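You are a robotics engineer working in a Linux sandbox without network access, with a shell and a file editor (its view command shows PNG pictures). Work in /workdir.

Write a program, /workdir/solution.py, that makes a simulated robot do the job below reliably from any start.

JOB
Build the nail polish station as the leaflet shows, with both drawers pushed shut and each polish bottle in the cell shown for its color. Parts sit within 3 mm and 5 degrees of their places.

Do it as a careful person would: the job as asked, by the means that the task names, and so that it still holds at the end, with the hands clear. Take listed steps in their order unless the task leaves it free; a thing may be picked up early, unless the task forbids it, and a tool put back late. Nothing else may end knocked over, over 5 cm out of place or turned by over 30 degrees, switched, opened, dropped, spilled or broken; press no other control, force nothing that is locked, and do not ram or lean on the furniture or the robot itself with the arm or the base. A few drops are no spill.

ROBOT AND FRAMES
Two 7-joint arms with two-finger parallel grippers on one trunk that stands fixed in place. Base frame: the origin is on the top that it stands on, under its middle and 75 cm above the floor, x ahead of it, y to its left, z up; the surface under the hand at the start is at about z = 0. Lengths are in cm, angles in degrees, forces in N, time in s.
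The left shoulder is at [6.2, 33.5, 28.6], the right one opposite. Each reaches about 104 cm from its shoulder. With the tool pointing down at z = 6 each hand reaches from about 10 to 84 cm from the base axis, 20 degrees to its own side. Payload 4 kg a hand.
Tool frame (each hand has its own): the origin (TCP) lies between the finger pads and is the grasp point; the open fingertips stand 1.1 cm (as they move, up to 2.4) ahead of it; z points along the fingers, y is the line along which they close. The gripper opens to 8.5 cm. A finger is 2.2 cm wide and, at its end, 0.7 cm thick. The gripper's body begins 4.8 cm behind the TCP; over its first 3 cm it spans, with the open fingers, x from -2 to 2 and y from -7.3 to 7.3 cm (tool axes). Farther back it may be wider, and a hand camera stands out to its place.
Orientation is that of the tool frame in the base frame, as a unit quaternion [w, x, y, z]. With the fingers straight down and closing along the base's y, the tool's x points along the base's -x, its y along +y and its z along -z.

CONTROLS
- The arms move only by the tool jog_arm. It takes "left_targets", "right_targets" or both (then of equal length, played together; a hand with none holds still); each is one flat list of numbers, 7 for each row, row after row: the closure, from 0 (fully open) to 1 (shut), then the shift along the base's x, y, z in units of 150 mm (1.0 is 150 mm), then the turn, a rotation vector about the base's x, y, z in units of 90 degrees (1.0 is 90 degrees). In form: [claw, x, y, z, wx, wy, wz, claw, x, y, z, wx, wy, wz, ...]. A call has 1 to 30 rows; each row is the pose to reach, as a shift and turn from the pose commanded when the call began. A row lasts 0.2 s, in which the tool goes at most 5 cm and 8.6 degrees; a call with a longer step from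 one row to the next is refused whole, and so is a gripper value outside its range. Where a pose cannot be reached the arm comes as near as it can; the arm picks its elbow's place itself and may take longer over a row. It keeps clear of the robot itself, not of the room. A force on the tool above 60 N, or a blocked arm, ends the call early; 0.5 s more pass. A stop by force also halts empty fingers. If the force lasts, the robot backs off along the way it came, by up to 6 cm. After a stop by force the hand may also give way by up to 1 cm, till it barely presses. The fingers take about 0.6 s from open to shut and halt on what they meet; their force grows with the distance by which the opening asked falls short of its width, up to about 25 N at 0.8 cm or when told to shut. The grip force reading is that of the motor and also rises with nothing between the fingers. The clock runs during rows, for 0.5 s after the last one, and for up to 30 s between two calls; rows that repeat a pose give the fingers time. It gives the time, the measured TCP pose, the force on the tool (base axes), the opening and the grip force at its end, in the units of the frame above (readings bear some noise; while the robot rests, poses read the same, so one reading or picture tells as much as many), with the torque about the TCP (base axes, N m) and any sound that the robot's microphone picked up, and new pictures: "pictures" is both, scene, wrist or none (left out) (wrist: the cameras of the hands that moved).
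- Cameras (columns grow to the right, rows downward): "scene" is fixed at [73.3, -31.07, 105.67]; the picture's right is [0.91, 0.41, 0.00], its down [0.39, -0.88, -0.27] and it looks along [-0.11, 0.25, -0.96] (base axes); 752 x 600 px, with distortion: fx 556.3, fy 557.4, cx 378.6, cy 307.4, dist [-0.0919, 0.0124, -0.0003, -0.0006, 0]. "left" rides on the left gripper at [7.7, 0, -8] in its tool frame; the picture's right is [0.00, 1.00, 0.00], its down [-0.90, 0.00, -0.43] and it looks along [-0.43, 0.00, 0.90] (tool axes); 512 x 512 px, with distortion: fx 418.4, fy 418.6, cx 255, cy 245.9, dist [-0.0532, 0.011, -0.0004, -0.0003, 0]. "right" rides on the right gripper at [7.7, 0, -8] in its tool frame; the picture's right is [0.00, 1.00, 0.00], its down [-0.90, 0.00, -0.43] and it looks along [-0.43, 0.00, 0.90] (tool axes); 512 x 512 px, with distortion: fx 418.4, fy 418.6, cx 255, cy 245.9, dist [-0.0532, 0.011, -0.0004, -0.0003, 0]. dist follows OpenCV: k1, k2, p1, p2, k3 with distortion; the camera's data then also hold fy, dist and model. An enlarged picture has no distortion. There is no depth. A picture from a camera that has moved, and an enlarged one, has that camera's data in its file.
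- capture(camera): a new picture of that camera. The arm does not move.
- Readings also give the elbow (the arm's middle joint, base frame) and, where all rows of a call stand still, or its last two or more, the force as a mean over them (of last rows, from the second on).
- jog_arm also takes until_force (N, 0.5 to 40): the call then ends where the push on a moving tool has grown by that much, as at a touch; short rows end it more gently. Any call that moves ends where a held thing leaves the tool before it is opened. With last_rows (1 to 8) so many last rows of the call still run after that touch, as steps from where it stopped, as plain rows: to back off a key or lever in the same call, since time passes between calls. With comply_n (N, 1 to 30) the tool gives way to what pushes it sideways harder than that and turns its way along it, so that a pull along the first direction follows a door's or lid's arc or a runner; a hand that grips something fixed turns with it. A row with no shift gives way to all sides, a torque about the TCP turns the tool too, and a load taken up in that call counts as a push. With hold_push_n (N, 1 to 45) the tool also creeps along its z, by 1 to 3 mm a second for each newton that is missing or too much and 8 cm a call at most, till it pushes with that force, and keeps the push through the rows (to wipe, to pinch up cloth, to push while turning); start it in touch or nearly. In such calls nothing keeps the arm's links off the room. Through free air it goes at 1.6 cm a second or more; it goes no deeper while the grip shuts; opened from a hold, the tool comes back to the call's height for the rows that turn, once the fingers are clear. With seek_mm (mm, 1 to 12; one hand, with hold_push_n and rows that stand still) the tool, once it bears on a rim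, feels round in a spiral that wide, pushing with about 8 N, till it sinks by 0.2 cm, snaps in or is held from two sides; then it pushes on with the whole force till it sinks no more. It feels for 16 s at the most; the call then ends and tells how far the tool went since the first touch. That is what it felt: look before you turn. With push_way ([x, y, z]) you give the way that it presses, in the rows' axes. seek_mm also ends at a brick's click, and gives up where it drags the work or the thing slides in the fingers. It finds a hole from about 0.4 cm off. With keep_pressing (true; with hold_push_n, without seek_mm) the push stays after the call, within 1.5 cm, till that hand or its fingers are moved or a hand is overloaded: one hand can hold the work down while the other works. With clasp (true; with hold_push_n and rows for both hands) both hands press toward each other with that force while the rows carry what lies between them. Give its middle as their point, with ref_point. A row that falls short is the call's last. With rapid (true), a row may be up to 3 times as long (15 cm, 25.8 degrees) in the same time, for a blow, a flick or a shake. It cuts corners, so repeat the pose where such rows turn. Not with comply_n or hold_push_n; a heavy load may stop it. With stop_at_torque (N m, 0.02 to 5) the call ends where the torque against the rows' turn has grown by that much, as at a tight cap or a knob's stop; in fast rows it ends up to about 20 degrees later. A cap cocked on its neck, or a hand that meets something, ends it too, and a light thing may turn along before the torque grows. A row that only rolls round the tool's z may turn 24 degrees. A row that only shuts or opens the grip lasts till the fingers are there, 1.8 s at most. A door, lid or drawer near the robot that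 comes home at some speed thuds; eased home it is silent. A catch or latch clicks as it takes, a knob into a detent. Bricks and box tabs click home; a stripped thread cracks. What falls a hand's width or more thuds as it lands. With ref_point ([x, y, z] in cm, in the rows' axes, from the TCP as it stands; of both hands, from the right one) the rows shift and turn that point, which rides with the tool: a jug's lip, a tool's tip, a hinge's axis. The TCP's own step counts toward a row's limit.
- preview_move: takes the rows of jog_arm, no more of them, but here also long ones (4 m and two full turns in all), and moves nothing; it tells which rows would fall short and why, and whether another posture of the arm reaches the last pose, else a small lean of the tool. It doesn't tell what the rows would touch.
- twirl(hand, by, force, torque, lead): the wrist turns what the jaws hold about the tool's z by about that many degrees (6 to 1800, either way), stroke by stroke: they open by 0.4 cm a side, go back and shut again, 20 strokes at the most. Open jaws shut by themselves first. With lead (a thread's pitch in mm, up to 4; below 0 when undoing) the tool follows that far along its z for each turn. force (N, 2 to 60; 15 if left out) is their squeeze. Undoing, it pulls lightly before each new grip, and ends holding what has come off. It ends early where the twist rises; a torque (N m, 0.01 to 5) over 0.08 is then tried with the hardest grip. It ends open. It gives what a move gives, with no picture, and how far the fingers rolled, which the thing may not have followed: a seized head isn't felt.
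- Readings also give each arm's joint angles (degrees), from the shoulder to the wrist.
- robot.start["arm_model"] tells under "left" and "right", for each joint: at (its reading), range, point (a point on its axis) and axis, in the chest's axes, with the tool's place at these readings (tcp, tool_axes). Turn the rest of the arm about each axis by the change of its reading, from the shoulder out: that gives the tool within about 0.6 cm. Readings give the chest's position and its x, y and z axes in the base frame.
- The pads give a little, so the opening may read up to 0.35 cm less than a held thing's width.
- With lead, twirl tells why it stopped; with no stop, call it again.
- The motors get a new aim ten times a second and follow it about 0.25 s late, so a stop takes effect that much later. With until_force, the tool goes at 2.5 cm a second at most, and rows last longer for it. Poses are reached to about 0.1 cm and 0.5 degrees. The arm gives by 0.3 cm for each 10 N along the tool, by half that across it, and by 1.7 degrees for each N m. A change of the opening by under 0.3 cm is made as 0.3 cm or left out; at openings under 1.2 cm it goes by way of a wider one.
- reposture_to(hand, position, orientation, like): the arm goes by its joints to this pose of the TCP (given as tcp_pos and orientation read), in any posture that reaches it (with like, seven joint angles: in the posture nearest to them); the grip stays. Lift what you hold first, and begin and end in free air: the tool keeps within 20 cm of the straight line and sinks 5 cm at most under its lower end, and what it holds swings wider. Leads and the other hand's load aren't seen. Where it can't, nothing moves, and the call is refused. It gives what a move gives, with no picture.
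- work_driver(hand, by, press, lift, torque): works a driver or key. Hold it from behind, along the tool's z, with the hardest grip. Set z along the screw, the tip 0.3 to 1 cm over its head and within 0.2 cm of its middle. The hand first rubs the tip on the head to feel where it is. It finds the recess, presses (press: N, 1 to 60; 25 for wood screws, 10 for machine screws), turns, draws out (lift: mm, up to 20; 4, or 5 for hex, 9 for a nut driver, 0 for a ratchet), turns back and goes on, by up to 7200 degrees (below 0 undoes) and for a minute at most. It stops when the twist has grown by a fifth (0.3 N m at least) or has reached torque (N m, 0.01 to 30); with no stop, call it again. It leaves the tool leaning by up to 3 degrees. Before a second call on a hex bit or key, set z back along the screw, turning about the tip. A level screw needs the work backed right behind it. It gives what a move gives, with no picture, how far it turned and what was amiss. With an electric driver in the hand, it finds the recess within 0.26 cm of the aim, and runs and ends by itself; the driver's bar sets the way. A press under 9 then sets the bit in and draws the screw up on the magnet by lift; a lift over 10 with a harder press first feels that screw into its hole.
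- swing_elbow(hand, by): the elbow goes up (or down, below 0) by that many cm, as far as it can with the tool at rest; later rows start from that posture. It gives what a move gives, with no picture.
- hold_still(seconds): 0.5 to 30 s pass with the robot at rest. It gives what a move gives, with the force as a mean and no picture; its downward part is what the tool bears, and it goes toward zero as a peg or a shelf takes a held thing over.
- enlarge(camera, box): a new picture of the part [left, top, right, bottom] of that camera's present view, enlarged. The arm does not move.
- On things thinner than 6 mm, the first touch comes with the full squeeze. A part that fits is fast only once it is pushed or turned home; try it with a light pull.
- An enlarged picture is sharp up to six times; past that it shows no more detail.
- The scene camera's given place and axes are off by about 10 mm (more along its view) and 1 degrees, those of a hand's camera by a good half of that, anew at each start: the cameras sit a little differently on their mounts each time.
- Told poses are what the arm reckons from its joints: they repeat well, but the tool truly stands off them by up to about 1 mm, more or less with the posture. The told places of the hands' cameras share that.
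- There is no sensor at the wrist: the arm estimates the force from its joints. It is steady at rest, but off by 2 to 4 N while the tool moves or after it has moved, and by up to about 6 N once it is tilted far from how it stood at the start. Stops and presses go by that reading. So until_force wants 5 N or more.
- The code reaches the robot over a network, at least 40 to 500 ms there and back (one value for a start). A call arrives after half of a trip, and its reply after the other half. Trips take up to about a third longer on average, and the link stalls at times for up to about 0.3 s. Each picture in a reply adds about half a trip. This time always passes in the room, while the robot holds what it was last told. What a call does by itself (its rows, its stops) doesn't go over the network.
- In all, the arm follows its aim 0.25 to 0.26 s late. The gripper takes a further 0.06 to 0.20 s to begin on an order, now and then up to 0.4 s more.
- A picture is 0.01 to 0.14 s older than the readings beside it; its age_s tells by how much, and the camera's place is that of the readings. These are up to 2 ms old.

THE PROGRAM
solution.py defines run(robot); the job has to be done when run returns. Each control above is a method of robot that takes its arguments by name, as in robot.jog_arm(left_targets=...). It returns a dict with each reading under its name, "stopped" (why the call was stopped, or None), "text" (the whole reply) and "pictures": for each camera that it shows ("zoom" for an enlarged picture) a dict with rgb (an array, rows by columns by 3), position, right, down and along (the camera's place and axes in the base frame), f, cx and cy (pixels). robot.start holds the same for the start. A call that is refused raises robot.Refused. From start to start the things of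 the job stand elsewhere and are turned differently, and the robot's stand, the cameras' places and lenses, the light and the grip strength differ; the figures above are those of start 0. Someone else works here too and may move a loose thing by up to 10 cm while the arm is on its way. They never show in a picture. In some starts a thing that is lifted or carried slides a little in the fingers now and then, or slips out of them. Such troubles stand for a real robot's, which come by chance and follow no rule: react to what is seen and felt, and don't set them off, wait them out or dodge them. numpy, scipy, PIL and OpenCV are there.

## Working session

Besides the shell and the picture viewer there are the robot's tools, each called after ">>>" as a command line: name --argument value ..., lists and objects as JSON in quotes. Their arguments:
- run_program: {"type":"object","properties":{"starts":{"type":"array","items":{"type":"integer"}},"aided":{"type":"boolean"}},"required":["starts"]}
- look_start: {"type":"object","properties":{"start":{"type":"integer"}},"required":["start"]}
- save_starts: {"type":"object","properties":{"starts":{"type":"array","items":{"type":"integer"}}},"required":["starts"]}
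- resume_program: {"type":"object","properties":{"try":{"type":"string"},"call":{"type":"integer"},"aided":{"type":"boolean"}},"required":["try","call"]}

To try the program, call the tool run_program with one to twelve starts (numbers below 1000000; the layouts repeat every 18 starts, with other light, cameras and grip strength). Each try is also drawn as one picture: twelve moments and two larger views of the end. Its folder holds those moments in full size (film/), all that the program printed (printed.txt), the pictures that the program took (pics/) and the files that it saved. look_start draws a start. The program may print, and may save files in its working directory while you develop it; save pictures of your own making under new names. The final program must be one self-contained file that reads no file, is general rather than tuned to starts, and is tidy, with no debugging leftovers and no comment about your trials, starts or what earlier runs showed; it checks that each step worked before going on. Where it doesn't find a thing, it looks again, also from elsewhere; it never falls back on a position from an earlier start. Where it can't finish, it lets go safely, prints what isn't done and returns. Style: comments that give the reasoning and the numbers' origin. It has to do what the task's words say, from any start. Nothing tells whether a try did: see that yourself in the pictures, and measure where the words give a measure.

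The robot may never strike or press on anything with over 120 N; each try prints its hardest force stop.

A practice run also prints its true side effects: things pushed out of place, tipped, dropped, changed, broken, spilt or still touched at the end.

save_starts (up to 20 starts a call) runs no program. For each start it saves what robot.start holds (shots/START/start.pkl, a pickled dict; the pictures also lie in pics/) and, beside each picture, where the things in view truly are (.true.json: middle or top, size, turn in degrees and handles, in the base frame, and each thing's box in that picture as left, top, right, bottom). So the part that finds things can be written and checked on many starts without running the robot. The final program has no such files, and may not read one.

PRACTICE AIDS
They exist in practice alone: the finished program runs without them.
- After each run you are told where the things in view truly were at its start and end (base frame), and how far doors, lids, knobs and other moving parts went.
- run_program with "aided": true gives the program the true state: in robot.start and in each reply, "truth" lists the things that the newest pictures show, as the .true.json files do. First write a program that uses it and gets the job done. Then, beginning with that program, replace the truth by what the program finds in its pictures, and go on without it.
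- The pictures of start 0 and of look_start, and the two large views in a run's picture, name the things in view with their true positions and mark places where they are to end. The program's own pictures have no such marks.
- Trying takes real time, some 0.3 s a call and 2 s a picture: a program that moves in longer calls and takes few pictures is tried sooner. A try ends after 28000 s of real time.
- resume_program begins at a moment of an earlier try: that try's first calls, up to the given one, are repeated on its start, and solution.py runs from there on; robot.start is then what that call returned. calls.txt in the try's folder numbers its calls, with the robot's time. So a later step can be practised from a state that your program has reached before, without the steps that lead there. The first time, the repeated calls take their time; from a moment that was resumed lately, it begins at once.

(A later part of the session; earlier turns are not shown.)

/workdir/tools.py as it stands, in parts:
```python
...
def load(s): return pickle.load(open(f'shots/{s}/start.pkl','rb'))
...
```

View /workdir/v/ends57.jpg

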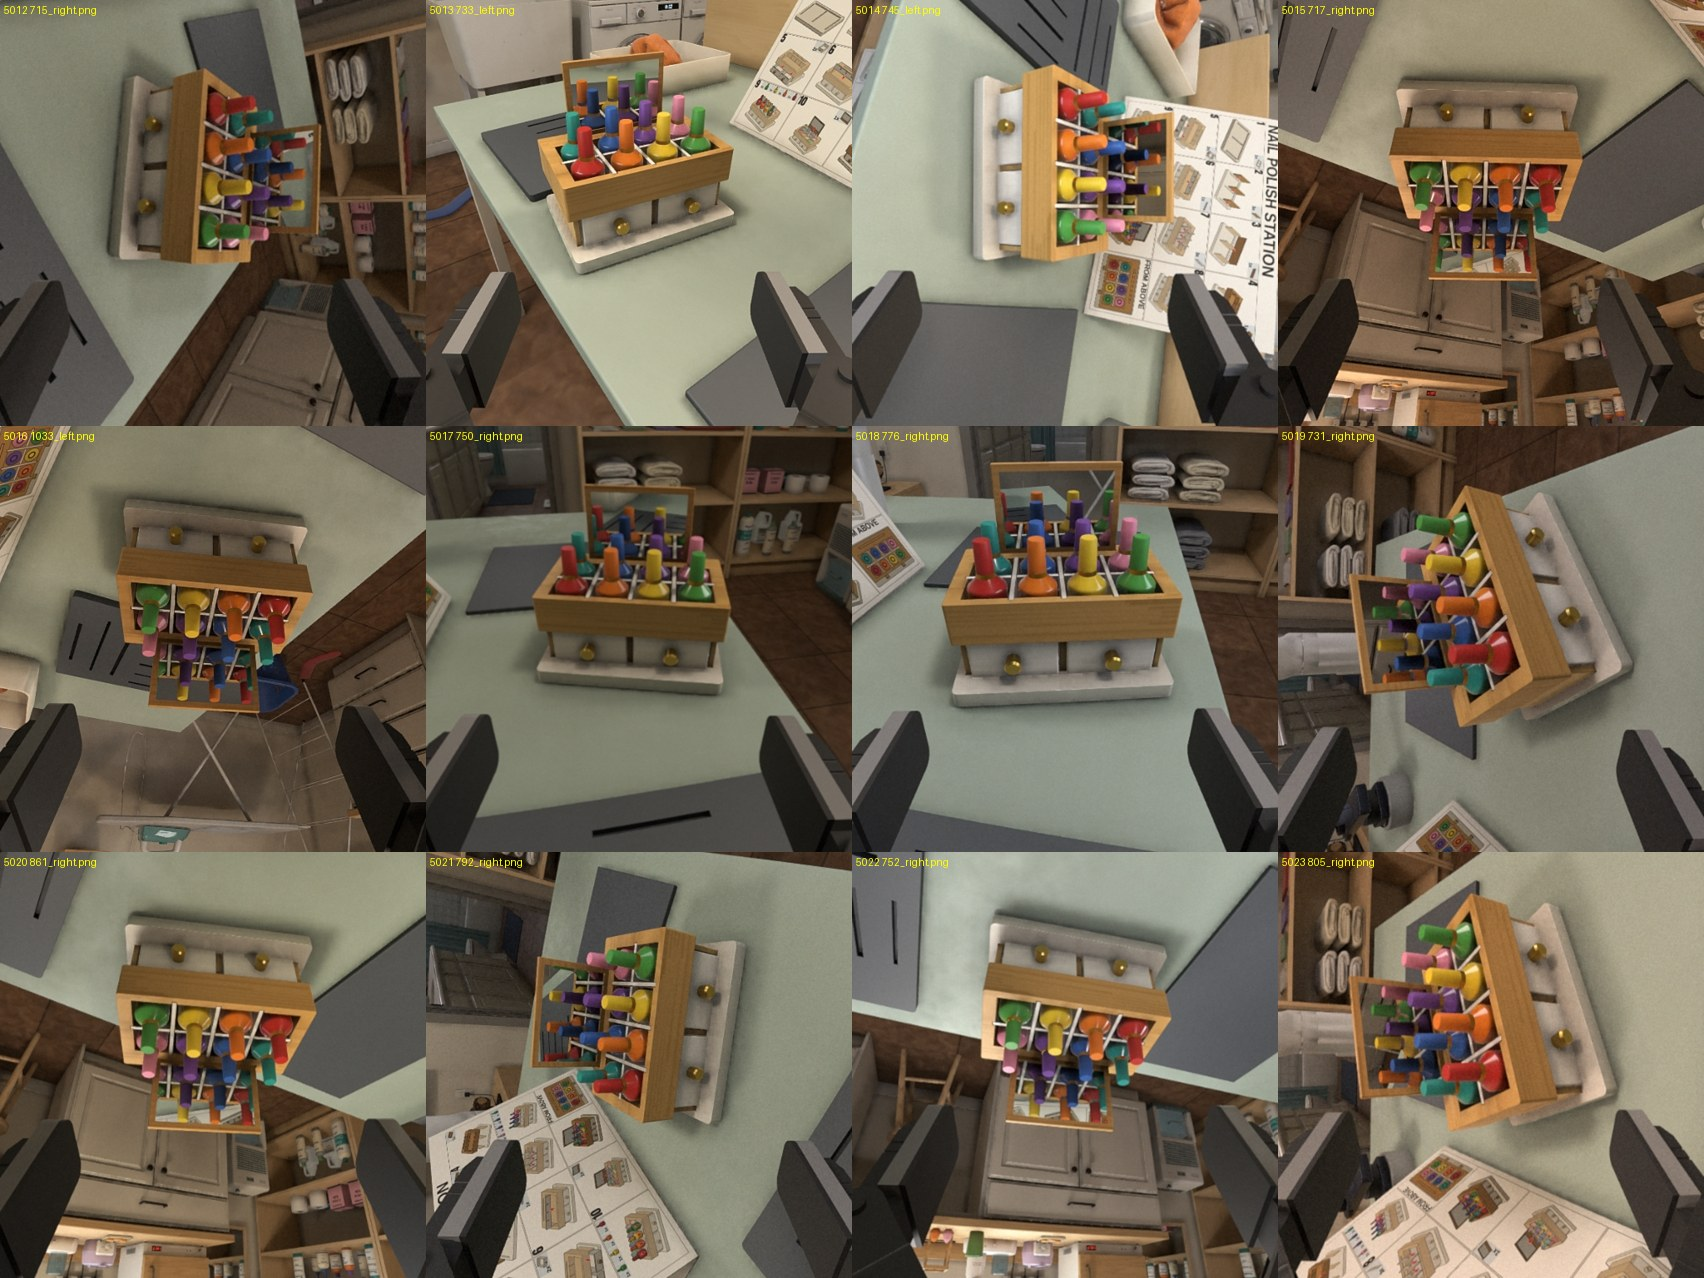

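```bash
cd /workdir && grep -n "^DRAWER_SEATS\|^CELLS\|^TRAY_SEAT\|_SEAT\b.*=\|SEATS *=" solution.py | head -20; cat > chk57.py <<'E'
import numpy as np
D={
5012:"47.3 -4.5 -37|P 54.5 -9.6 143|T 47.9 -3.9 -37|D 50.6 -7.4 -37|D 43.5 -2.2 -37|L 47.3 -4.7 143|S 50.7 -7.3 143|S 47.3 -4.7 143|S 43.9 -2.2 144|B 41.0 -2.7|B 44.4 -5.2|B 47.7 -7.6|B 51.2 -10.2|B 43.5 0.7|B 46.9 -1.8|B 50.2 -4.3",
5013:"59.7 -4.0 -145|P 52.6 -9.1 -145|P 67.1 0.9 35|P 59.9 -4.1 -145|T 60.3 -4.5 -145|D 63.1 -1.1 -145|D 55.9 -6.1 -145|L 59.7 -3.7 -146|S 56.2 -6.1 -146|S 59.7 -3.7 -146|S 63.2 -1.3 -146|B 63.8 1.6|B 60.3 -0.8|B 56.8 -3.3|B 53.3 -5.5|B 66.1 -1.8",
5014:"53.8 -3.8 150|P 46.1 0.5 150|P 61.4 -8.3 150|P 53.8 -3.9 150|T 53.5 -4.4 150|D 57.8 -5.6 150|D 50.2 -1.2 150|L 54.1 -3.5 150|S 50.4 -1.4 150|S 54.0 -3.5 150|S 57.8 -5.6 150|B 60.6 -4.9|B 56.9 -2.8|B 53.3 -0.6|B 49.7 1.5|B 58.5 -8.6",
5015:"45.2 5.0 -12|P 53.9 3.3 168|T 45.4 5.7 -12|D 49.4 3.6 -12|D 40.8 5.4 -12|L 45.2 4.8 168|S 49.4 3.9 168|S 45.2 4.8 168|S 41.1 5.6 168|B 38.7 4.1|B 42.8 3.2|B 46.9 2.3|B 51.0 1.5|B 39.5 8.2|B 43.6 7.3|B 47.7 6.4",
5016:"52.5 -6.0 -117|P 56.6 1.8 63|P 48.7 -13.9 63|P 52.7 -6.0 63|T 53.2 -6.2 -117|D 54.1 -1.8 -117|D 50.2 -9.7 -117|L 52.3 -5.7 63|S 50.4 -9.5 -117|S 52.3 -5.8 -117|S 54.3 -2.0 63|B 53.3 0.9|B 51.4 -3.0|B 49.5 -6.7|B 47.6 -10.4|B 57.0 -1.1",
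5017:"54.1 -1.4 -15|P 62.6 -3.5 165|T 54.2 -0.6 -15|D 58.1 -2.9 -15|D 49.7 -0.6 -16|L 54.0 -1.6 165|S 58.1 -2.7 165|S 54.0 -1.6 164|S 49.9 -0.5 165|B 47.3 -1.9|B 51.4 -3.1|B 55.5 -4.2|B 59.6 -5.3|B 48.4 2.1|B 52.5 1.0|B 56.6 -0.2",
5018:"52.7 -1.8 13|T 52.7 -1.1 13|D 57.1 -1.3 13|D 48.5 -3.2 13|L 52.9 -2.1 -167|S 57.1 -1.1 -167|S 52.9 -2.1 -167|S 48.8 -3.0 -167|B 47.1 -5.5|B 51.3 -4.6|B 55.4 -3.7|B 59.5 -2.7|B 46.3 -1.4|B 50.4 -0.5|B 54.5 0.4|B 58.6 1.5",
5019:"54.7 1.9 79|T 54.1 2.1 79|D 56.0 6.1 79|D 54.3 -2.5 79|L 55.1 1.9 79|S 55.9 6.1 79|S 55.1 2.0 79|S 54.3 -2.2 79|B 55.9 -4.6|B 56.8 -0.5|B 57.5 3.6|B 58.4 7.9|B 51.8 -3.9|B 52.6 0.3|B 53.3 4.5|B 54.1 8.6",
5020:"53.8 -0.3 -18|Q 55.6 5.0 162|T 54.1 0.4 -18|D 57.8 -2.1 -18|L 53.8 -0.5 162|S 57.9 -1.8 162|S 53.9 -0.5 162|S 49.8 0.8 162|B 47.2 -0.5|B 51.2 -1.9|B 55.2 -3.2|B 59.2 -4.5|B 48.4 3.4|B 52.5 2.1|B 56.5 0.9|B 60.5 -0.4",
5021:"49.1 -1.4 19|P 57.4 1.7 -161|T 49.0 -0.6 19|D 45.2 -3.2 19|D 53.4 -0.3 19|L 49.3 -1.5 -161|S 53.4 -0.1 -161|S 49.4 -1.5 -161|S 45.4 -3.0 -161|B 44.1 -5.6|B 48.1 -4.2|B 52.0 -2.9|B 56.1 -1.5|B 42.7 -1.7|B 46.7 -0.2|B 50.6 1.1",
5022:"51.5 -2.4 -82|P 50.4 6.4 98|Q 57.0 -1.5 98|T 52.3 -2.2 -82|L 51.3 -2.3 98|S 51.9 -6.5 98|S 51.3 -2.3 99|S 50.7 1.9 98|B 48.3 3.7|B 48.9 -0.6|B 49.6 -4.7|B 50.1 -8.9|B 52.4 4.3|B 53.1 0.1|B 53.7 -4.0|B 54.3 -8.2",
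5023:"47.6 -4.3 70|T 47.0 -4.0 70|D 46.5 -8.6 70|D 49.5 -0.3 70|L 48.0 -4.3 70|S 49.5 -0.3 -110|S 47.9 -4.3 70|S 46.5 -8.3 -110|B 47.8 -10.9|B 49.2 -7.0|B 50.7 -3.1|B 52.2 0.9|B 43.8 -9.5|B 45.4 -5.5|B 46.8 -1.6|B 48.2 2.4"}
rows={}
for s,t in D.items():
    p=t.split('|'); bx,by,a=map(float,p[0].split()); c,n=np.cos(np.radians(a)),np.sin(np.radians(a))
    for q in p[1:]:
        k,*v=q.split(); v=list(map(float,v)); dx,dy=v[0]-bx,v[1]-by
        x,y=c*dx+n*dy,-n*dx+c*dy
        da=((v[2]-a+90)%180-90) if len(v)>2 else 0
        rows.setdefault((k,round(x/2.1) if k in 'BS' else round(x/4.4),(y>-.3) if k=='B' else 0),[]).append((x,y,da,s))
for k,v in sorted(rows.items()):
    v=np.array(v); m=np.median(v[:,:2],0); d=np.linalg.norm(v[:,:2]-m,axis=1)
    print(k,len(v),m.round(2),'worst',d.max().round(2),int(v[d.argmax(),3]),'deg',abs(v[:,2]).max())
E
python3 chk57.py
```

```text
2647:PANEL_SEATS = {side: shift(*SHORT_SLOTS[k], SLOT_FLOOR) @ turn('z', 90)
2649:TRAY_SEAT = shift(0, 0.6, 5.8)
2650:DRAWER_SEATS = [shift(x, 0.26, BASE_TOP) for x in (-4.4, 4.4)]
2652:CELLS = {colour: shift(x, y, WELL_FLOOR)
2655:MIRROR_SEAT = shift(0, MIRROR_SLOT_Y, 1.5)
('B', -3, np.False_) 12 [-6.25 -2.34] worst 0.34 5013 deg 0.0
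('B', -3, np.True_) 12 [-6.26  1.83] worst 0.25 5022 deg 0.0
('B', -1, np.False_) 12 [-1.99 -2.33] worst 0.34 5013 deg 0.0
('B', -1, np.True_) 9 [-1.97  1.9 ] worst 0.28 5022 deg 0.0
('B', 1, np.False_) 12 [ 2.19 -2.35] worst 0.24 5013 deg 0.0
('B', 1, np.True_) 9 [2.2  1.88] worst 0.32 5022 deg 0.0
('B', 3, np.False_) 12 [ 6.41 -2.37] worst 0.32 5013 deg 0.0
('B', 3, np.True_) 5 [6.46 1.89] worst 0.34 5022 deg 0.0
('D', -1, 0) 10 [-4.41 -0.44] worst 0.14 5021 deg 1.0
('D', 1, 0) 11 [ 4.38 -0.45] worst 0.13 5017 deg 0.0
('L', 0, 0) 12 [ 0.05 -0.23] worst 0.24 5016 deg 1.0
('P', -2, 0) 4 [-8.85  0.12] worst 0.11 5013 deg 0.0
('P', 0, 0) 3 [-0.09  0.18] worst 0.1 5014 deg 0.0
('P', 2, 0) 7 [8.82 0.17] worst 0.1 5013 deg 0.0
('Q', 0, 0) 2 [-0.03  5.58] worst 0.1 5020 deg 0.0
('S', -2, 0) 12 [-4.14 -0.24] worst 0.3 5014 deg 1.0
('S', 0, 0) 12 [ 0.07 -0.23] worst 0.24 5013 deg 1.0
('S', 2, 0) 12 [ 4.34 -0.25] worst 0.28 5013 deg 1.0
('T', 0, 0) 12 [0.06 0.74] worst 0.26 5013 deg 0.0
```

```bash
cd /workdir && sed -n 2640,2660p solution.py; grep -n -i "^TRAY\b\|^WELL\|^BOTTLE\|^BASE\b\|^SHORT_SLOTS\|^LONG_SLOT\|^MIRROR" -A4 solution.py | head -90
```

```text
# --------------------------------------------------------------------------
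# The leaflet's steps.
# --------------------------------------------------------------------------

SLOT_FLOOR = 0.8
# The middle panel goes in first: the base can be dragged by it.
PANEL_SEATS = {side: shift(*SHORT_SLOTS[k], SLOT_FLOOR) @ turn('z', 90)
               for side, k in (('middle', 1), ('left', 0), ('right', 2))}
TRAY_SEAT = shift(0, 0.6, 5.8)
DRAWER_SEATS = [shift(x, 0.26, BASE_TOP) for x in (-4.4, 4.4)]
# The colour plan, as the leaflet's view from above shows it: the back row, then the front row, from the left.
CELLS = {colour: shift(x, y, WELL_FLOOR)
         for y, row in ((1.1, ('teal', 'blue', 'purple', 'pink')), (-3.1, ('red', 'orange', 'yellow', 'green')))
         for colour, x in zip(row, (-6.35, -2.1, 2.1, 6.35))}
MIRROR_SEAT = shift(0, MIRROR_SLOT_Y, 1.5)
PATIENCE = 10       # mishaps in one step; getting a fallen part back into a good grip may take half of them


def drawn_out(seat, by):
    """A drawer drawn out, its front raised so that its back edge rides on the base and clears the tray."""
210:SHORT_SLOTS = [(x, 0.15) for x in (-8.8, 0.0, 8.8)]
211:LONG_SLOT_Y = 5.56
212-
213-
214-def base_shape():
215-    shape = Shape([[around(0, 20), around(0, 13.7), (0, BASE_TOP)]])
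--
226:WELL_FLOOR = 1.0
227:WELL_X, WELL_Y = (-8.3, 8.3), (-5.0, 3.0)
228-GROOVES_X = (-4.25, 0.0, 4.25)
229-GROOVE_Y = -1.0
230:MIRROR_SLOT_Y = 4.6
231-
232-
233-def tray_shape():
234-    xs, ys, zs = around(0, 19.4), around(0, 11.7), (0, TRAY_TOP)
--
283:MIRROR = plate_shape(12.0, 0.5, 11.0)
284-PLATES = (SHORT_PANEL, LONG_PANEL, LONG_DIVIDER, SHORT_DIVIDER, MIRROR)
285-
286-
287-def slab_shape(length, width, height):
--
356:BASE, TRAY, DRAWER, BOTTLE = base_shape(), tray_shape(), drawer_shape(), BottleShape()
357-
358-
359-# --------------------------------------------------------------------------
360-# Pictures, and fitting the shapes' edges to them.
--
1387:BOTTLE_RADIUS = 1.7
1388-
1389-
1390-def lying(x, y, floor, heading):
1391-    """The pose of a bottle that lies with its flask at (x, y), the cap toward heading."""
--
2655:MIRROR_SEAT = shift(0, MIRROR_SLOT_Y, 1.5)
2656-PATIENCE = 10       # mishaps in one step; getting a fallen part back into a good grip may take half of them
2657-
2658-
2659-def drawn_out(seat, by):
```

```bash
cd /workdir && sed -n 205,356p solution.py
```

```text
def around(middle, width):
    return middle - width / 2, middle + width / 2


BASE_TOP = 1.8
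SHORT_SLOTS = [(x, 0.15) for x in (-8.8, 0.0, 8.8)]
LONG_SLOT_Y = 5.56


def base_shape():
    shape = Shape([[around(0, 20), around(0, 13.7), (0, BASE_TOP)]])
    shape.rim(around(0, 20), around(0, 13.7), BASE_TOP, polarity=0.5, trim=0.8)   # round corners
    # Where its side is lit like its top, only the shadow under its rounded foot shows.
    shape.rim(around(0, 20), around(0, 13.7), 0.27, polarity=1, trim=0.8)
    for x, y in SHORT_SLOTS:
        shape.rim(around(x, 0.7), around(y, 9.0), BASE_TOP, hole=True, polarity=1)
    shape.rim(around(0, 17.1), around(LONG_SLOT_Y, 0.7), BASE_TOP, hole=True, polarity=1)
    return shape


TRAY_TOP = 4.0
WELL_FLOOR = 1.0
WELL_X, WELL_Y = (-8.3, 8.3), (-5.0, 3.0)
GROOVES_X = (-4.25, 0.0, 4.25)
GROOVE_Y = -1.0
MIRROR_SLOT_Y = 4.6


def tray_shape():
    xs, ys, zs = around(0, 19.4), around(0, 11.7), (0, TRAY_TOP)
    shape = Shape([[xs, ys, (0, WELL_FLOOR)], [xs, (ys[0], WELL_Y[0]), zs], [xs, (WELL_Y[1], ys[1]), zs],
                   [(xs[0], WELL_X[0]), ys, zs], [(WELL_X[1], xs[1]), ys, zs]])
    shape.rim(xs, ys, TRAY_TOP, trim=0.5)
    shape.rim(xs, ys, 0.0, trim=0.5)
    shape.rim(WELL_X, WELL_Y, TRAY_TOP, hole=True, polarity=1)
    shape.rim(around(0, 12.1), around(MIRROR_SLOT_Y, 0.55), TRAY_TOP, hole=True, polarity=1)
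    for side in (0, 1):
        shape.groove((WELL_X[side], GROOVE_Y, TRAY_TOP), (2 * side - 1, 0, 0))
        for x in GROOVES_X:
            shape.groove((x, WELL_Y[side], TRAY_TOP), (0, 2 * side - 1, 0))
    return shape


def drawer_shape():
    xs, ys, zs, wall = around(0, 8.0), around(0, 10.0), (0, 3.8), 0.4
    inner_x, inner_y = around(0, 8.0 - 2 * wall), around(0, 10.0 - 2 * wall)
    shape = Shape([[xs, ys, (0, wall)], [xs, (ys[0], inner_y[0]), zs], [xs, (inner_y[1], ys[1]), zs],
                   [(xs[0], inner_x[0]), ys, zs], [(inner_x[1], xs[1]), ys, zs],
                   [around(0, 1.4), (-6.4, -5.0), around(1.9, 1.4)]])
    shape.rim(xs, ys, zs[1], polarity=1, trim=0.2)
    shape.rim(inner_x, inner_y, zs[1], hole=True, polarity=1)
    shape.rim(xs, ys, 0.12, trim=0.2)       # rounded off, so the shadow begins a little way up
    ring = np.array([(np.cos(angle), 0, np.sin(angle)) for angle in np.radians(np.arange(0, 361, 45))])
    for a, b in zip(ring, ring[1:]):
        shape.edge((0, -6.35, 1.9) + 0.76 * a, (0, -6.35, 1.9) + 0.76 * b, unit(a + b))
    shape.screens = shape.boxes[:-1]        # the knob's box would hide the knob's own rim
    return shape


def plate_shape(length, thickness, height, notches=(), notched_top=True):
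    """A flat part on edge. Notches are 0.45 wide and go half way through its height."""
    xs, ys = around(0, length), around(0, thickness)
    shape = Shape([[xs, ys, (0, height)]])
    notched, whole = (height, 0.0) if notched_top else (0.0, height)
    shape.rim(xs, ys, whole)
    shape.uprights(xs, ys, (0, height))
    ends = [xs[0], *itertools.chain(*(around(x, 0.45) for x in notches)), xs[1]]
    for piece in zip(ends[::2], ends[1::2]):
        shape.rim(piece, ys, notched)
    for x in notches:
        shape.uprights(around(x, 0.45), ys, sorted((height / 2, notched)))
    return shape


SHORT_PANEL = plate_shape(8.9, 0.6, 5.4)
LONG_PANEL = plate_shape(17.0, 0.6, 5.4)
LONG_DIVIDER = plate_shape(17.1, 0.4, 3.0, GROOVES_X)
SHORT_DIVIDER = plate_shape(8.5, 0.4, 3.0, (0.0,), notched_top=False)
MIRROR = plate_shape(12.0, 0.5, 11.0)
PLATES = (SHORT_PANEL, LONG_PANEL, LONG_DIVIDER, SHORT_DIVIDER, MIRROR)


def slab_shape(length, width, height):
    shape = Shape([[around(0, length), around(0, width), (0, height)]], spacing=0.5)
    shape.rim(around(0, length), around(0, width), height, polarity=-1, trim=0.8)
    return shape


RACK = slab_shape(25.0, 31.0, 1.2)
MAT = slab_shape(25.0, 33.0, 0.8)

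# The rack holds each flat part in a slot of its own: name, shape, pose in the rack.
RACKED = ([('short panel', SHORT_PANEL, shift(x, -2.8, 0.4) @ turn('z', 90)) for x in (6, -2, -10)]
          + [('long panel', LONG_PANEL, shift(0, 5.5, 0.4)), ('long divider', LONG_DIVIDER, shift(0, 9.5, 0.4))]
          + [('short divider', SHORT_DIVIDER, shift(x, -2.8, 0.4) @ turn('z', 90)) for x in (10, 2, -6)]
          + [('mirror', MIRROR, shift(0, 13.5, 0.4))])


def leaflet_shape():
    """An A3 sheet that leans back at 60 degrees, with the room behind it for its stand."""
    foot, head, half = np.array([0, 0, 0.7]), np.array([0, 15.2, 26.5]), np.array([21.0, 0, 0])
    # Its top, which the hands swing over, gets 1.5 cm to spare: one camera places it no better.
    shape = Shape([[around(0, 42 + k / 4), (1.25 * k, 17.5), (0, 2.7 + 2.3 * k)] for k in range(12)], spacing=0.7)
    shape.edge(foot - half, foot + half, (0, -1, 0), 1)
    shape.edge(head - half, head + half, (0, 1, 0), 1)
    for side in (-half, half):
        shape.edge(foot + side, head + side, unit(side), 1)
    shape.screens = shape.boxes[:0]     # the boxes enclose the sheet, yet don't hide it
    return shape


LEAFLET = leaflet_shape()
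BASKET = Shape([[around(0, 28), around(0, 35), (0, 12)]])     # with 3 cm to spare all round


class BottleShape(Shape):
    """A body of revolution. Its outline is that of two convex pieces: the flask and the cap."""

    PROFILES = ([(1.55, 0.0), (1.7, 0.2), (1.7, 3.2), (0.8, 4.05)], [(0.78, 4.05), (0.65, 7.2)])

    def __init__(self):
        super().__init__([[around(0, 3.4), around(0, 2.0), (0, 3.5)], [around(0, 2.0), around(0, 3.4), (0, 3.5)],
                          [around(0, 2.8), around(0, 2.8), (0, 3.5)], [around(0, 1.5), around(0, 1.5), (0, 7.2)]])
        angles = np.radians(np.arange(0, 360, 10))
        self.pieces = [np.array([(r * np.cos(a), r * np.sin(a), z) for r, z in profile for a in angles])
                       for profile in self.PROFILES]

    def hulls(self, view, to_camera):
        """For each piece, the corners of its outline in the bottle's frame and in the picture."""
        found = []
        for piece in self.pieces:
            pixels = view.pixels(apply(to_camera, piece)).astype(np.float32)
            order = cv2.convexHull(pixels, returnPoints=False).ravel()
            found.append((piece[order], pixels[order]))
        return found

    def outline(self, view, to_camera):
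        hulls = self.hulls(view, to_camera)
        points, normals = [], []
        for (corners, pixels), (_, other) in zip(hulls, hulls[::-1]):
            for i in range(len(corners)):
                count = int(np.linalg.norm(corners[i] - corners[i - 1]) / self.spacing) + 1
                dx, dy = unit(pixels[i] - pixels[i - 1])
                for share in (np.arange(count) + 0.5) / count:
                    pixel = pixels[i - 1] + share * (pixels[i] - pixels[i - 1])
                    if cv2.pointPolygonTest(other, (float(pixel[0]), float(pixel[1])), False) < 0:
                        points.append(corners[i - 1] + share * (corners[i] - corners[i - 1]))
                        normals.append((dy, -dx))
        return np.reshape(points, (-1, 3)), np.reshape(normals, (-1, 2)), np.zeros(len(points))


BASE, TRAY, DRAWER, BOTTLE = base_shape(), tray_shape(), drawer_shape(), BottleShape()
```

```bash
cd /workdir && ls; ls start0 start0/pics; python3 -c "
import json,glob
f=glob.glob('shots/2000/pics/*scene*.true.json')+glob.glob('shots/2000/*scene*.true.json')
print(f)
d=json.load(open(f[0]))
print(json.dumps(d)[:2500])"
```

```text
brass.pkl
casts.pkl
cat.py
chk57.py
dbg.py
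dev.py
devtail.py
drop.py
drop1.py
dv.py
e1.py
e2.py
e3.py
e4.py
e5.py
ed.py
exp.py
final.sh
final_v1.py
full.py
leaflets.pkl
lint.py
mk.sh
o0.txt
o1.txt
pics
probe.py
runs
scene_mounts.pkl
shotcams.pkl
shots
solution.py
src
src_024
src_026
src_029
src_032
src_034
src_035
src_036
src_039
src_bak11
src_bak12
start0
stress.py
surv.py
t1.py
t10.py
t11.py
t12.py
t13.py
t14.py
t15.py
t16.py
t17.py
t18.py
t19.py
t2.py
t20.py
t21.py
t22.py
t23.py
t24.py
t25.py
t26.py
t27.py
t28.py
t29.py
t3.py
t30.py
t31.py
t32.py
t33.py
t34.py
t35.py
t36.py
t37.py
t38.py
t39.py
t4.py
t40.py
t41.py
t42.py
t43.py
t44.py
t5.py
t50.py
t51.py
t52.py
t53.py
t54.py
t55.py
t56.py
t57.py
t58.py
t59.py
t6.py
t60.py
t61.py
t62.py
t63.py
t64.py
t65.py
t66.py
t67.py
t68.py
t69.py
t7.py
t8.py
t9.py
tools.py
top.py
v
x1.py
x2.py
x3.py
x4.py
xlib.py
start0:
pics

start0/pics:
000_left.json
000_left.png
000_right.json
000_right.png
000_scene.json
000_scene.png
['shots/2000/pics/000_scene.true.json']
{"time_s": 0.0, "things": [{"name": "station base", "centre": [54.3, -3.4, 0.9], "size": [20.0, 13.7, 1.8], "yaw": -165.0, "tilt": 0, "foot_top_z": [0.0, 1.8], "box": [282, 262, 388, 369]}, {"name": "short panel", "centre": [81.2, -29.1, 3.1], "size": [0.6, 8.9, 5.4], "yaw": 135.0, "tilt": 0, "foot_top_z": [0.4, 5.8], "box": [137, 424, 185, 479]}, {"name": "short panel", "centre": [75.5, -23.5, 3.1], "size": [0.6, 8.9, 5.4], "yaw": 135.0, "tilt": 0, "foot_top_z": [0.4, 5.8], "box": [180, 390, 226, 442]}, {"name": "short panel", "centre": [69.9, -17.8, 3.1], "size": [0.6, 8.9, 5.4], "yaw": 135.0, "tilt": 0, "foot_top_z": [0.4, 5.8], "box": [221, 358, 265, 408]}, {"name": "long panel", "centre": [68.2, -27.9, 3.1], "size": [17.0, 0.6, 5.4], "yaw": 135.0, "tilt": 0, "foot_top_z": [0.4, 5.8], "box": [131, 336, 225, 422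]}, {"name": "bamboo tray", "centre": [18.2, 11.5, 2.8], "size": [19.4, 11.7, 4.0], "yaw": -29.0, "tilt": 0, "foot_top_z": [0.8, 4.8], "box": [354, 136, 439, 215]}, {"name": "small drawer", "centre": [38.7, 13.2, 2.7], "size": [8.0, 11.4, 3.8], "yaw": 135.0, "tilt": 0, "foot_top_z": [0.8, 4.6], "box": [382, 210, 448, 269]}, {"name": "small drawer", "centre": [30.2, 21.7, 2.7], "size": [8.0, 11.4, 3.8], "yaw": 135.0, "tilt": 0, "foot_top_z": [0.8, 4.6], "box": [420, 182, 484, 237]}, {"name": "long divider", "centre": [65.4, -30.8, 1.9], "size": [17.1, 0.4, 3.0], "yaw": 135.0, "tilt": 0, "foot_top_z": [0.4, 3.4], "box": [120, 332, 210, 406]}, {"name": "short divider", "centre": [78.3, -26.3, 1.9], "size": [0.4, 8.5, 3.0], "yaw": 135.0, "tilt": 0, "foot_top_z": [0.4, 3.4], "box": [165, 416, 204, 459]}, {"name": "short divider", "centre": [72.7, -20.6, 1.9], "size": [0.4, 8.5, 3.0], "yaw": 135.0, "tilt": 0, "foot_top_z": [0.4, 3.4], "box": [205, 383, 245, 424]}, {"name": "short divider", "centre": [67.0, -15.0, 1.9], "size": [0.4, 8.5, 3.0], "yaw": 135.0, "tilt": 0, "foot_top_z": [0.4, 3.4], "box": [244, 353, 282, 391]}, {"name": "polish bottle", "centre": [78.6, -13.3, 4.8], "size": [3.4, 3.4, 7.2], "yaw": 135.0, "tilt": 0, "foot_top_z": [1.2, 8.4], "box": [257, 410, 282, 448]}, {"name": "polish bottle", "centre": [20.6, 31.2, 1.7], "size": [3.4, 3.4, 7.2], "yaw": 44.0, "tilt": 90, "foot_top_z": [-0.3, 3.6], "box": [476, 172, 504, 197]}, {"name": "polish bottle", "centre": [47.4, 22.5, 4.4], "size": [3.4, 3.4, 7.2], "yaw": 113.0, "tilt": 0, "foot_top_z": [0.8, 8.0], "box": [462, 250, 483, 285]}, {"name": "polish bottle", "centre": [86.8, -30.1, 3.6]
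```

```bash
cd /workdir && cat >> chk57.py <<'E'
print()
cells=np.array([(x,y) for x in (-6.35,-2.1,2.1,6.35) for y in (1.1,-3.1)])
for s,t in D.items():
    p=t.split('|'); bx,by,a=map(float,p[0].split()); c,n=np.cos(np.radians(a)),np.sin(np.radians(a))
    loc=lambda v:np.array([c*(v[0]-bx)+n*(v[1]-by),-n*(v[0]-bx)+c*(v[1]-by)])
    it=[(q.split()[0],loc(list(map(float,q.split()[1:])))) for q in p[1:]]
    T=[v for k,v in it if k=='T'][0]; B=np.array([v for k,v in it if k=='B'])
    def dev(o):
        d=B[:,None]-o-cells[None]; i=np.linalg.norm(d,axis=2).argmin(1); return d[np.arange(len(B)),i]
    pan=[v-(np.round(v[0]/8.8)*8.8,.15) for k,v in it if k=='P']
    print(s,'tray',T.round(2),'panels',np.mean(pan,0).round(2) if pan else '-', 'bottles: mean',dev((0,.7)).mean(0).round(2),'worst to tray %.2f'%np.linalg.norm(dev(T),axis=1).max(),
      'to base(.6) %.2f (.7) %.2f (.75) %.2f'%tuple(np.linalg.norm(dev((0,y)),axis=1).max() for y in (.6,.7,.75)))
E
python3 chk57.py | tail -12
```

```text
5012 tray [0.12 0.84] panels [0.02 0.11] bottles: mean [0.17 0.11] worst to tray 0.15 to base(.6) 0.35 (.7) 0.28 (.75) 0.24
5013 tray [-0.2   0.75] panels [-0.08  0.03] bottles: mean [-0.19  0.1 ] worst to tray 0.13 to base(.6) 0.34 (.7) 0.28 (.75) 0.26
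5014 tray [-0.04  0.67] panels [-0.02 -0.05] bottles: mean [-0.1  -0.06] worst to tray 0.15 to base(.6) 0.16 (.7) 0.20 (.75) 0.24
5015 tray [0.05 0.73] panels [ 0.06 -0.  ] bottles: mean [0.1  0.14] worst to tray 0.19 to base(.6) 0.32 (.7) 0.25 (.75) 0.21
5016 tray [-0.14  0.71] panels [-0.05  0.01] bottles: mean [-0.12  0.02] worst to tray 0.09 to base(.6) 0.24 (.7) 0.21 (.75) 0.21
5017 tray [-0.11  0.8 ] panels [-0.05  0.02] bottles: mean [-0.05  0.08] worst to tray 0.15 to base(.6) 0.27 (.7) 0.18 (.75) 0.14
5018 tray [0.16 0.68] panels - bottles: mean [0.12 0.  ] worst to tray 0.12 to base(.6) 0.24 (.7) 0.21 (.75) 0.21
5019 tray [0.08 0.63] panels - bottles: mean [ 0.15 -0.03] worst to tray 0.18 to base(.6) 0.25 (.7) 0.26 (.75) 0.28
5020 tray [0.07 0.76] panels - bottles: mean [0.1  0.11] worst to tray 0.13 to base(.6) 0.30 (.7) 0.22 (.75) 0.18
5021 tray [0.17 0.79] panels [0.06 0.08] bottles: mean [0.21 0.06] worst to tray 0.10 to base(.6) 0.31 (.7) 0.26 (.75) 0.26
5022 tray [-0.09  0.82] panels [-0.07 -0.01] bottles: mean [-0.14  0.12] worst to tray 0.14 to base(.6) 0.34 (.7) 0.27 (.75) 0.25
5023 tray [0.08 0.67] panels - bottles: mean [ 0.15 -0.08] worst to tray 0.18 to base(.6) 0.22 (.7) 0.26 (.75) 0.29
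```

```bash
cd /workdir && grep -n "TRAY_SEAT\|CELLS" src/*.py; grep -n "    def " src/j_handle.py src/l_build.py | cut -c1-140; sed -n '/    def insert/,/^    def [a-z_]*(self/p' src/j_handle.py | head -90
```

```text
src/l_build.py:9:TRAY_SEAT = shift(0, 0.6, 5.8)
src/l_build.py:12:CELLS = {colour: shift(x, y, WELL_FLOOR)
src/l_build.py:57:        yield put('the tray', tray, base, TRAY_SEAT, 0.4, 4.5)
src/l_build.py:64:        for colour, cell in CELLS.items():
src/j_handle.py:41:    def __init__(self, robot):
src/j_handle.py:45:    def grasp(self, thing, anchor, ways, planner):
src/j_handle.py:73:    def close_on(self, hand, thing, grip):
src/j_handle.py:84:    def lift(self, thing, anchor, ways, planner):
src/j_handle.py:94:    def drawn_in(self, hand, top):
src/j_handle.py:108:    def hand_over(self, thing, ways):
src/j_handle.py:138:    def approach(self, plan, thing):
src/j_handle.py:166:    def colour_share(self, view, bottle):
src/j_handle.py:173:    def table_unchanged(self):
src/j_handle.py:191:    def refit(self, hand, thing):
src/j_handle.py:203:    def watch(self, plan, thing, way, unlike=None):
src/j_handle.py:208:        def merit(eye):
src/j_handle.py:221:    def move(self, hand, target, pace=3.0):
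src/j_handle.py:225:    def carry(self, hand, pose, pace=1.5):
src/j_handle.py:229:    def side_view(self, hand, things):
src/j_handle.py:235:    def both_views(self, hand, things):
src/j_handle.py:238:    def third_view(self, plan, anchor, way):
src/j_handle.py:246:    def fit_anchor(self, views, anchor):
src/j_handle.py:262:    def confirm(self, views, thing, least):
src/j_handle.py:269:    def measure(self, hand, anchor, more_views=()):
src/j_handle.py:290:    def let_go(self, hand, opening):
src/j_handle.py:296:    def lower(self, hand, goal, extra=0.25, weave=0.0):
src/j_handle.py:306:    def feed(self, hand, mouth, end):
src/j_handle.py:315:        def tool(along, aside, height, rise, swing):
src/j_handle.py:330:    def bring(self, part, anchor, ways):
src/j_handle.py:341:    def insert(self, part, anchor, seat, depth, clear):
src/j_handle.py:364:    def sink(self, hand, anchor, seat, depth):
src/j_handle.py:375:    def verify(self, hand, part, anchor, seat):
src/j_handle.py:391:    def set_down(self, thing, poses):
src/j_handle.py:402:    def lay_down(self, hand):
src/l_build.py:36:    def __init__(self, robot):
src/l_build.py:40:    def steps(self):
src/l_build.py:42:        def put(what, part, anchor, seat, depth, clear):
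src/l_build.py:69:    def undone(self):
src/l_build.py:72:    def build(self):
src/l_build.py:96:    def inspect(self):
src/l_build.py:103:        def in_front(eye):
src/l_build.py:128:    def finish(self):
src/l_build.py:140:    def clear_round_base(self):
src/l_build.py:149:    def drag_base(self, panel):
src/l_build.py:151:        def meets(pose, boxes, thing, margin):
src/l_build.py:194:    def plan_drag(self, panel, way):
src/l_build.py:205:    def next_drawer(self):
src/l_build.py:213:            def cost(pair):
src/l_build.py:219:    def slide_in(self, drawer, seat):
src/l_build.py:241:    def feel_in(self, hand, seat, goal):
src/l_build.py:249:    def push_shut(self, drawer):
src/l_build.py:254:        def tool(y, z, lean, flip):
    def insert(self, part, anchor, seat, depth, clear):
        """Put a part into its seat in the anchor, depth below the rim. It comes in clear cm over the seat."""
        ways = np.array([[raised(twin, clear), raised(twin, depth), twin] for twin in twins(part.shape, seat)])
        plan, way = self.bring(part, anchor, ways)
        hand, seat = plan.hand, way[-1]
        near_end = 1 if hand.grip.tool[0, 3] > 0 else -1
        for attempt, guess in enumerate(GUESSES):
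            self.carry(hand, raised(anchor.pose @ seat, depth + 0.8), 0.8)
            # The tray hides the base from the camera of the hand that holds it.
            unsure = part.shape is TRAY or attempt > 1
            self.measure(hand, anchor, [self.third_view(plan, anchor, way)] if unsure else [])
            goal = belongs(part, anchor, seat) @ guess
            if part.shape in PLATES:
                self.feed(hand, raised(goal, depth), near_end * (-1) ** attempt)
            else:
                self.carry(hand, raised(goal, depth + 0.4))
                self.lower(hand, goal)
            if self.sink(hand, anchor, seat, depth):
                self.let_go(hand, hand.grip.opening)
                return self.verify(hand, part, anchor, seat)
            self.move(hand, raised(hand.tool, max((anchor.pose @ seat - part.pose)[2, 3] + depth + 0.8, 0.5)), 0.5)
        raise Trouble(f'the {part.name} does not go in')

    def sink(self, hand, anchor, seat, depth):
```

```bash
cd /workdir && sed -n 20,112p src/l_build.py; ls runs/054_start*/trace.txt | head -3; f=$(ls runs/054_start*/trace.txt | head -1); grep -n -i "tray" $f | cut -c1-200 | head -20
```

```text
    """A drawer drawn out, its front raised so that its back edge rides on the base and clears the tray."""
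    return seat @ shift(0, 5 - by, 0) @ turn('x', -1.5) @ shift(0, -5, 0)


def is_shut(drawer):
    return any(drawer.seat is seat for seat in DRAWER_SEATS)


def drawer_way(seat):
    """From over the tray's height down to the opening, and in till the hand nears the tray."""
    return np.array([[raised(drawn_out(seat, 11.3), 9.5), drawn_out(seat, 11.3), drawn_out(seat, 5.7)]])


class Builder(Mender):
    """Does the leaflet's steps in their order."""

    def __init__(self, robot):
        super().__init__(robot)
        self.dragged = self.cleared = self.inspected = False

    def steps(self):
        """For each step: what it is, whether it is done, and the function that does it."""
        def put(what, part, anchor, seat, depth, clear):
            return what, part.holder is anchor, functools.partial(self.insert, part, anchor, seat, depth, clear)

        yield 'finding the parts', self.surveyed, self.survey
        if not self.surveyed:
            return
        base, tray, plates = self.base, self.tray, self.plates
        in_base, in_well = BASE_TOP - SLOT_FLOOR, TRAY_TOP - WELL_FLOOR
        # The last figure lifts each part over all that is in the station by then.
        for (side, seat), panel in zip(PANEL_SEATS.items(), plates):
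            yield put(f'the {side} panel', panel, base, seat, in_base, 6.5)
            if side == 'middle':
                yield 'room for the drawers', self.dragged, functools.partial(self.drag_base, panel)
                yield 'room round the base', self.cleared, self.clear_round_base
        yield put('the long panel', plates[3], base, shift(0, LONG_SLOT_Y, SLOT_FLOOR), in_base, 6.5)
        yield put('the tray', tray, base, TRAY_SEAT, 0.4, 4.5)
        for count, which in enumerate(('first', 'second')):
            yield f'the {which} drawer', sum(map(is_shut, self.drawers)) > count, self.next_drawer
        yield put('the long divider', plates[4], tray, shift(0, GROOVE_Y, WELL_FLOOR), in_well, 6.5)
        for side, divider, x in zip(('left', 'middle', 'right'), plates[5:], GROOVES_X):
            seat = shift(x, GROOVE_Y, WELL_FLOOR) @ turn('z', 90)
            yield put(f'the {side} divider', divider, tray, seat, in_well, 6.5)
        for colour, cell in CELLS.items():
            yield put(f'the {colour} bottle', self.bottles[colour], tray, cell, in_well, 8.5)
        yield put('the mirror', plates[8], tray, MIRROR_SEAT, TRAY_TOP - MIRROR_SEAT[2, 3], 8.0)
        yield 'the last look', self.inspected, self.inspect

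    def undone(self):
        return [(what, step) for what, done, step in self.steps() if not done]

    def build(self):
        """Always do the first step that isn't done, till all are or one has failed too often."""
        mishap, mishaps, streak = None, collections.Counter(), 0
        while self.undone():
            what, _ = self.undone()[0]
            if mishaps[what] >= PATIENCE:
                return
            try:
                if isinstance(mishap, NoGrip):
                    self.make_room(mishap.thing, mishap.ways)
                elif mishap and self.surveyed:
                    self.recover(afresh=streak % 3 == 0)
                _, step = self.undone()[0]      # putting things right may have changed what it takes
                step()
                mishap, streak, self.failed = None, 0, []
                checkpoint(self, what)  # DEV
            except Trouble as trouble:
                print(f'{what}: {trouble}')
                TRACE('trouble', None, [self.picture()], str(trouble), things=self.things[-1:])  # DEV
                checkpoint(self, 'trouble')  # DEV
                mishap, streak = trouble, streak + 1 if any(hand.held for hand in self.hands) else 0
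                # What three searches of the whole table don't find isn't on it.
                mishaps[what] += 1 if self.surveyed and not isinstance(trouble, Missing) else PATIENCE / 2.5

    def inspect(self):
        """Look at the finished station from the front. What is not in its place after all is done again."""
        self.locate(self.base)
        parts = [thing for thing in self.things if self.in_station(thing)]
        points = apply(self.base.pose, box_points(STATION.boxes, 4))
        views = [self.close_up(None, points)]

        def in_front(eye):
            return unit(self.base.middle - eye) @ self.base.pose[:3, 1]

        for hand in sorted(self.hands, key=lambda hand: hand.side * self.base.pose[1, 1]):
            busy = [self.body(self.other(hand))]
            if self.go_and_see(hand, self.viewpoints(hand, points, (35, 50), (34, 40), busy, in_front, parts)):
                views.insert(0, self.picture(hand))
                break
        self.fit_anchor(views, self.base)
        TRACE('inspect', self.base, views, *['%s %.2f/%d' % (part.name.split()[-1][:3], *support(views[0], part, self.things, 0.1)) for part in parts])  # DEV
runs/054_start2016/trace.txt
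runs/054_start2021/trace.txt
runs/054_start2025/trace.txt
13:13 c35 t98 settle tray 0.98 619
180:180 c164 t331 plan tray right [0 4.42 4.01 -180 0 0] 0.58
181:181 c170 t348 settle tray 0.99 487
182:182 c170 t348 approach tray 0.07 0.31
183:183 c172 t350 settle tray 0.96 297
184:184 c172 t350 approach tray 0.05 0.22
185:185 c174 t355 grip tray 2.83 2.85
186:186 c181 t372 measure tray [0.03 -0 -0.03 0.22 0.09 0.1] [-0.06 -0.09 -0.18 0.03 0.01 0.01]
187:187 c181 t372 confirm tray [0.96 0.99] [165 616]
189:189 c182 t374 CK  over tray
190:190 c191 t392 measure tray [0.03 0 -0.01 0.21 0.21 0.07] [-0.03 -0.09 -0.15 0.01 -0.03 -0.06]
191:191 c191 t392 confirm tray [0.96 0.98 0.97] [167 601 524]
193:193 c193 t397 lower tray 0.0 -0.05 [2 -0.1 0.6]
194:194 c195 t397 measure tray [0.03 -0 -0.02 0.19 0.37 0.08] [-0.04 0 -0.02 0.04 0.05 0.01]
195:195 c195 t397 confirm tray [0.96 0.98] [168 601]
197:197 c195 t397 home tray 0.07 -0.04 [0.01 0.03 0.01 -0.19 0.18 -0.13]
198:198 c199 t403 verify tray 0.07 -0.04 [-0 0.02 0.01 -0.2 0.02 -0.21]
200:200 c199 t403 confirm tray [0.98 0.96] [442 693]
201:201 c199 t403 CK  the tray
269:269 c299 t607 confirm tray [0.98 0.98] [486 538]
```

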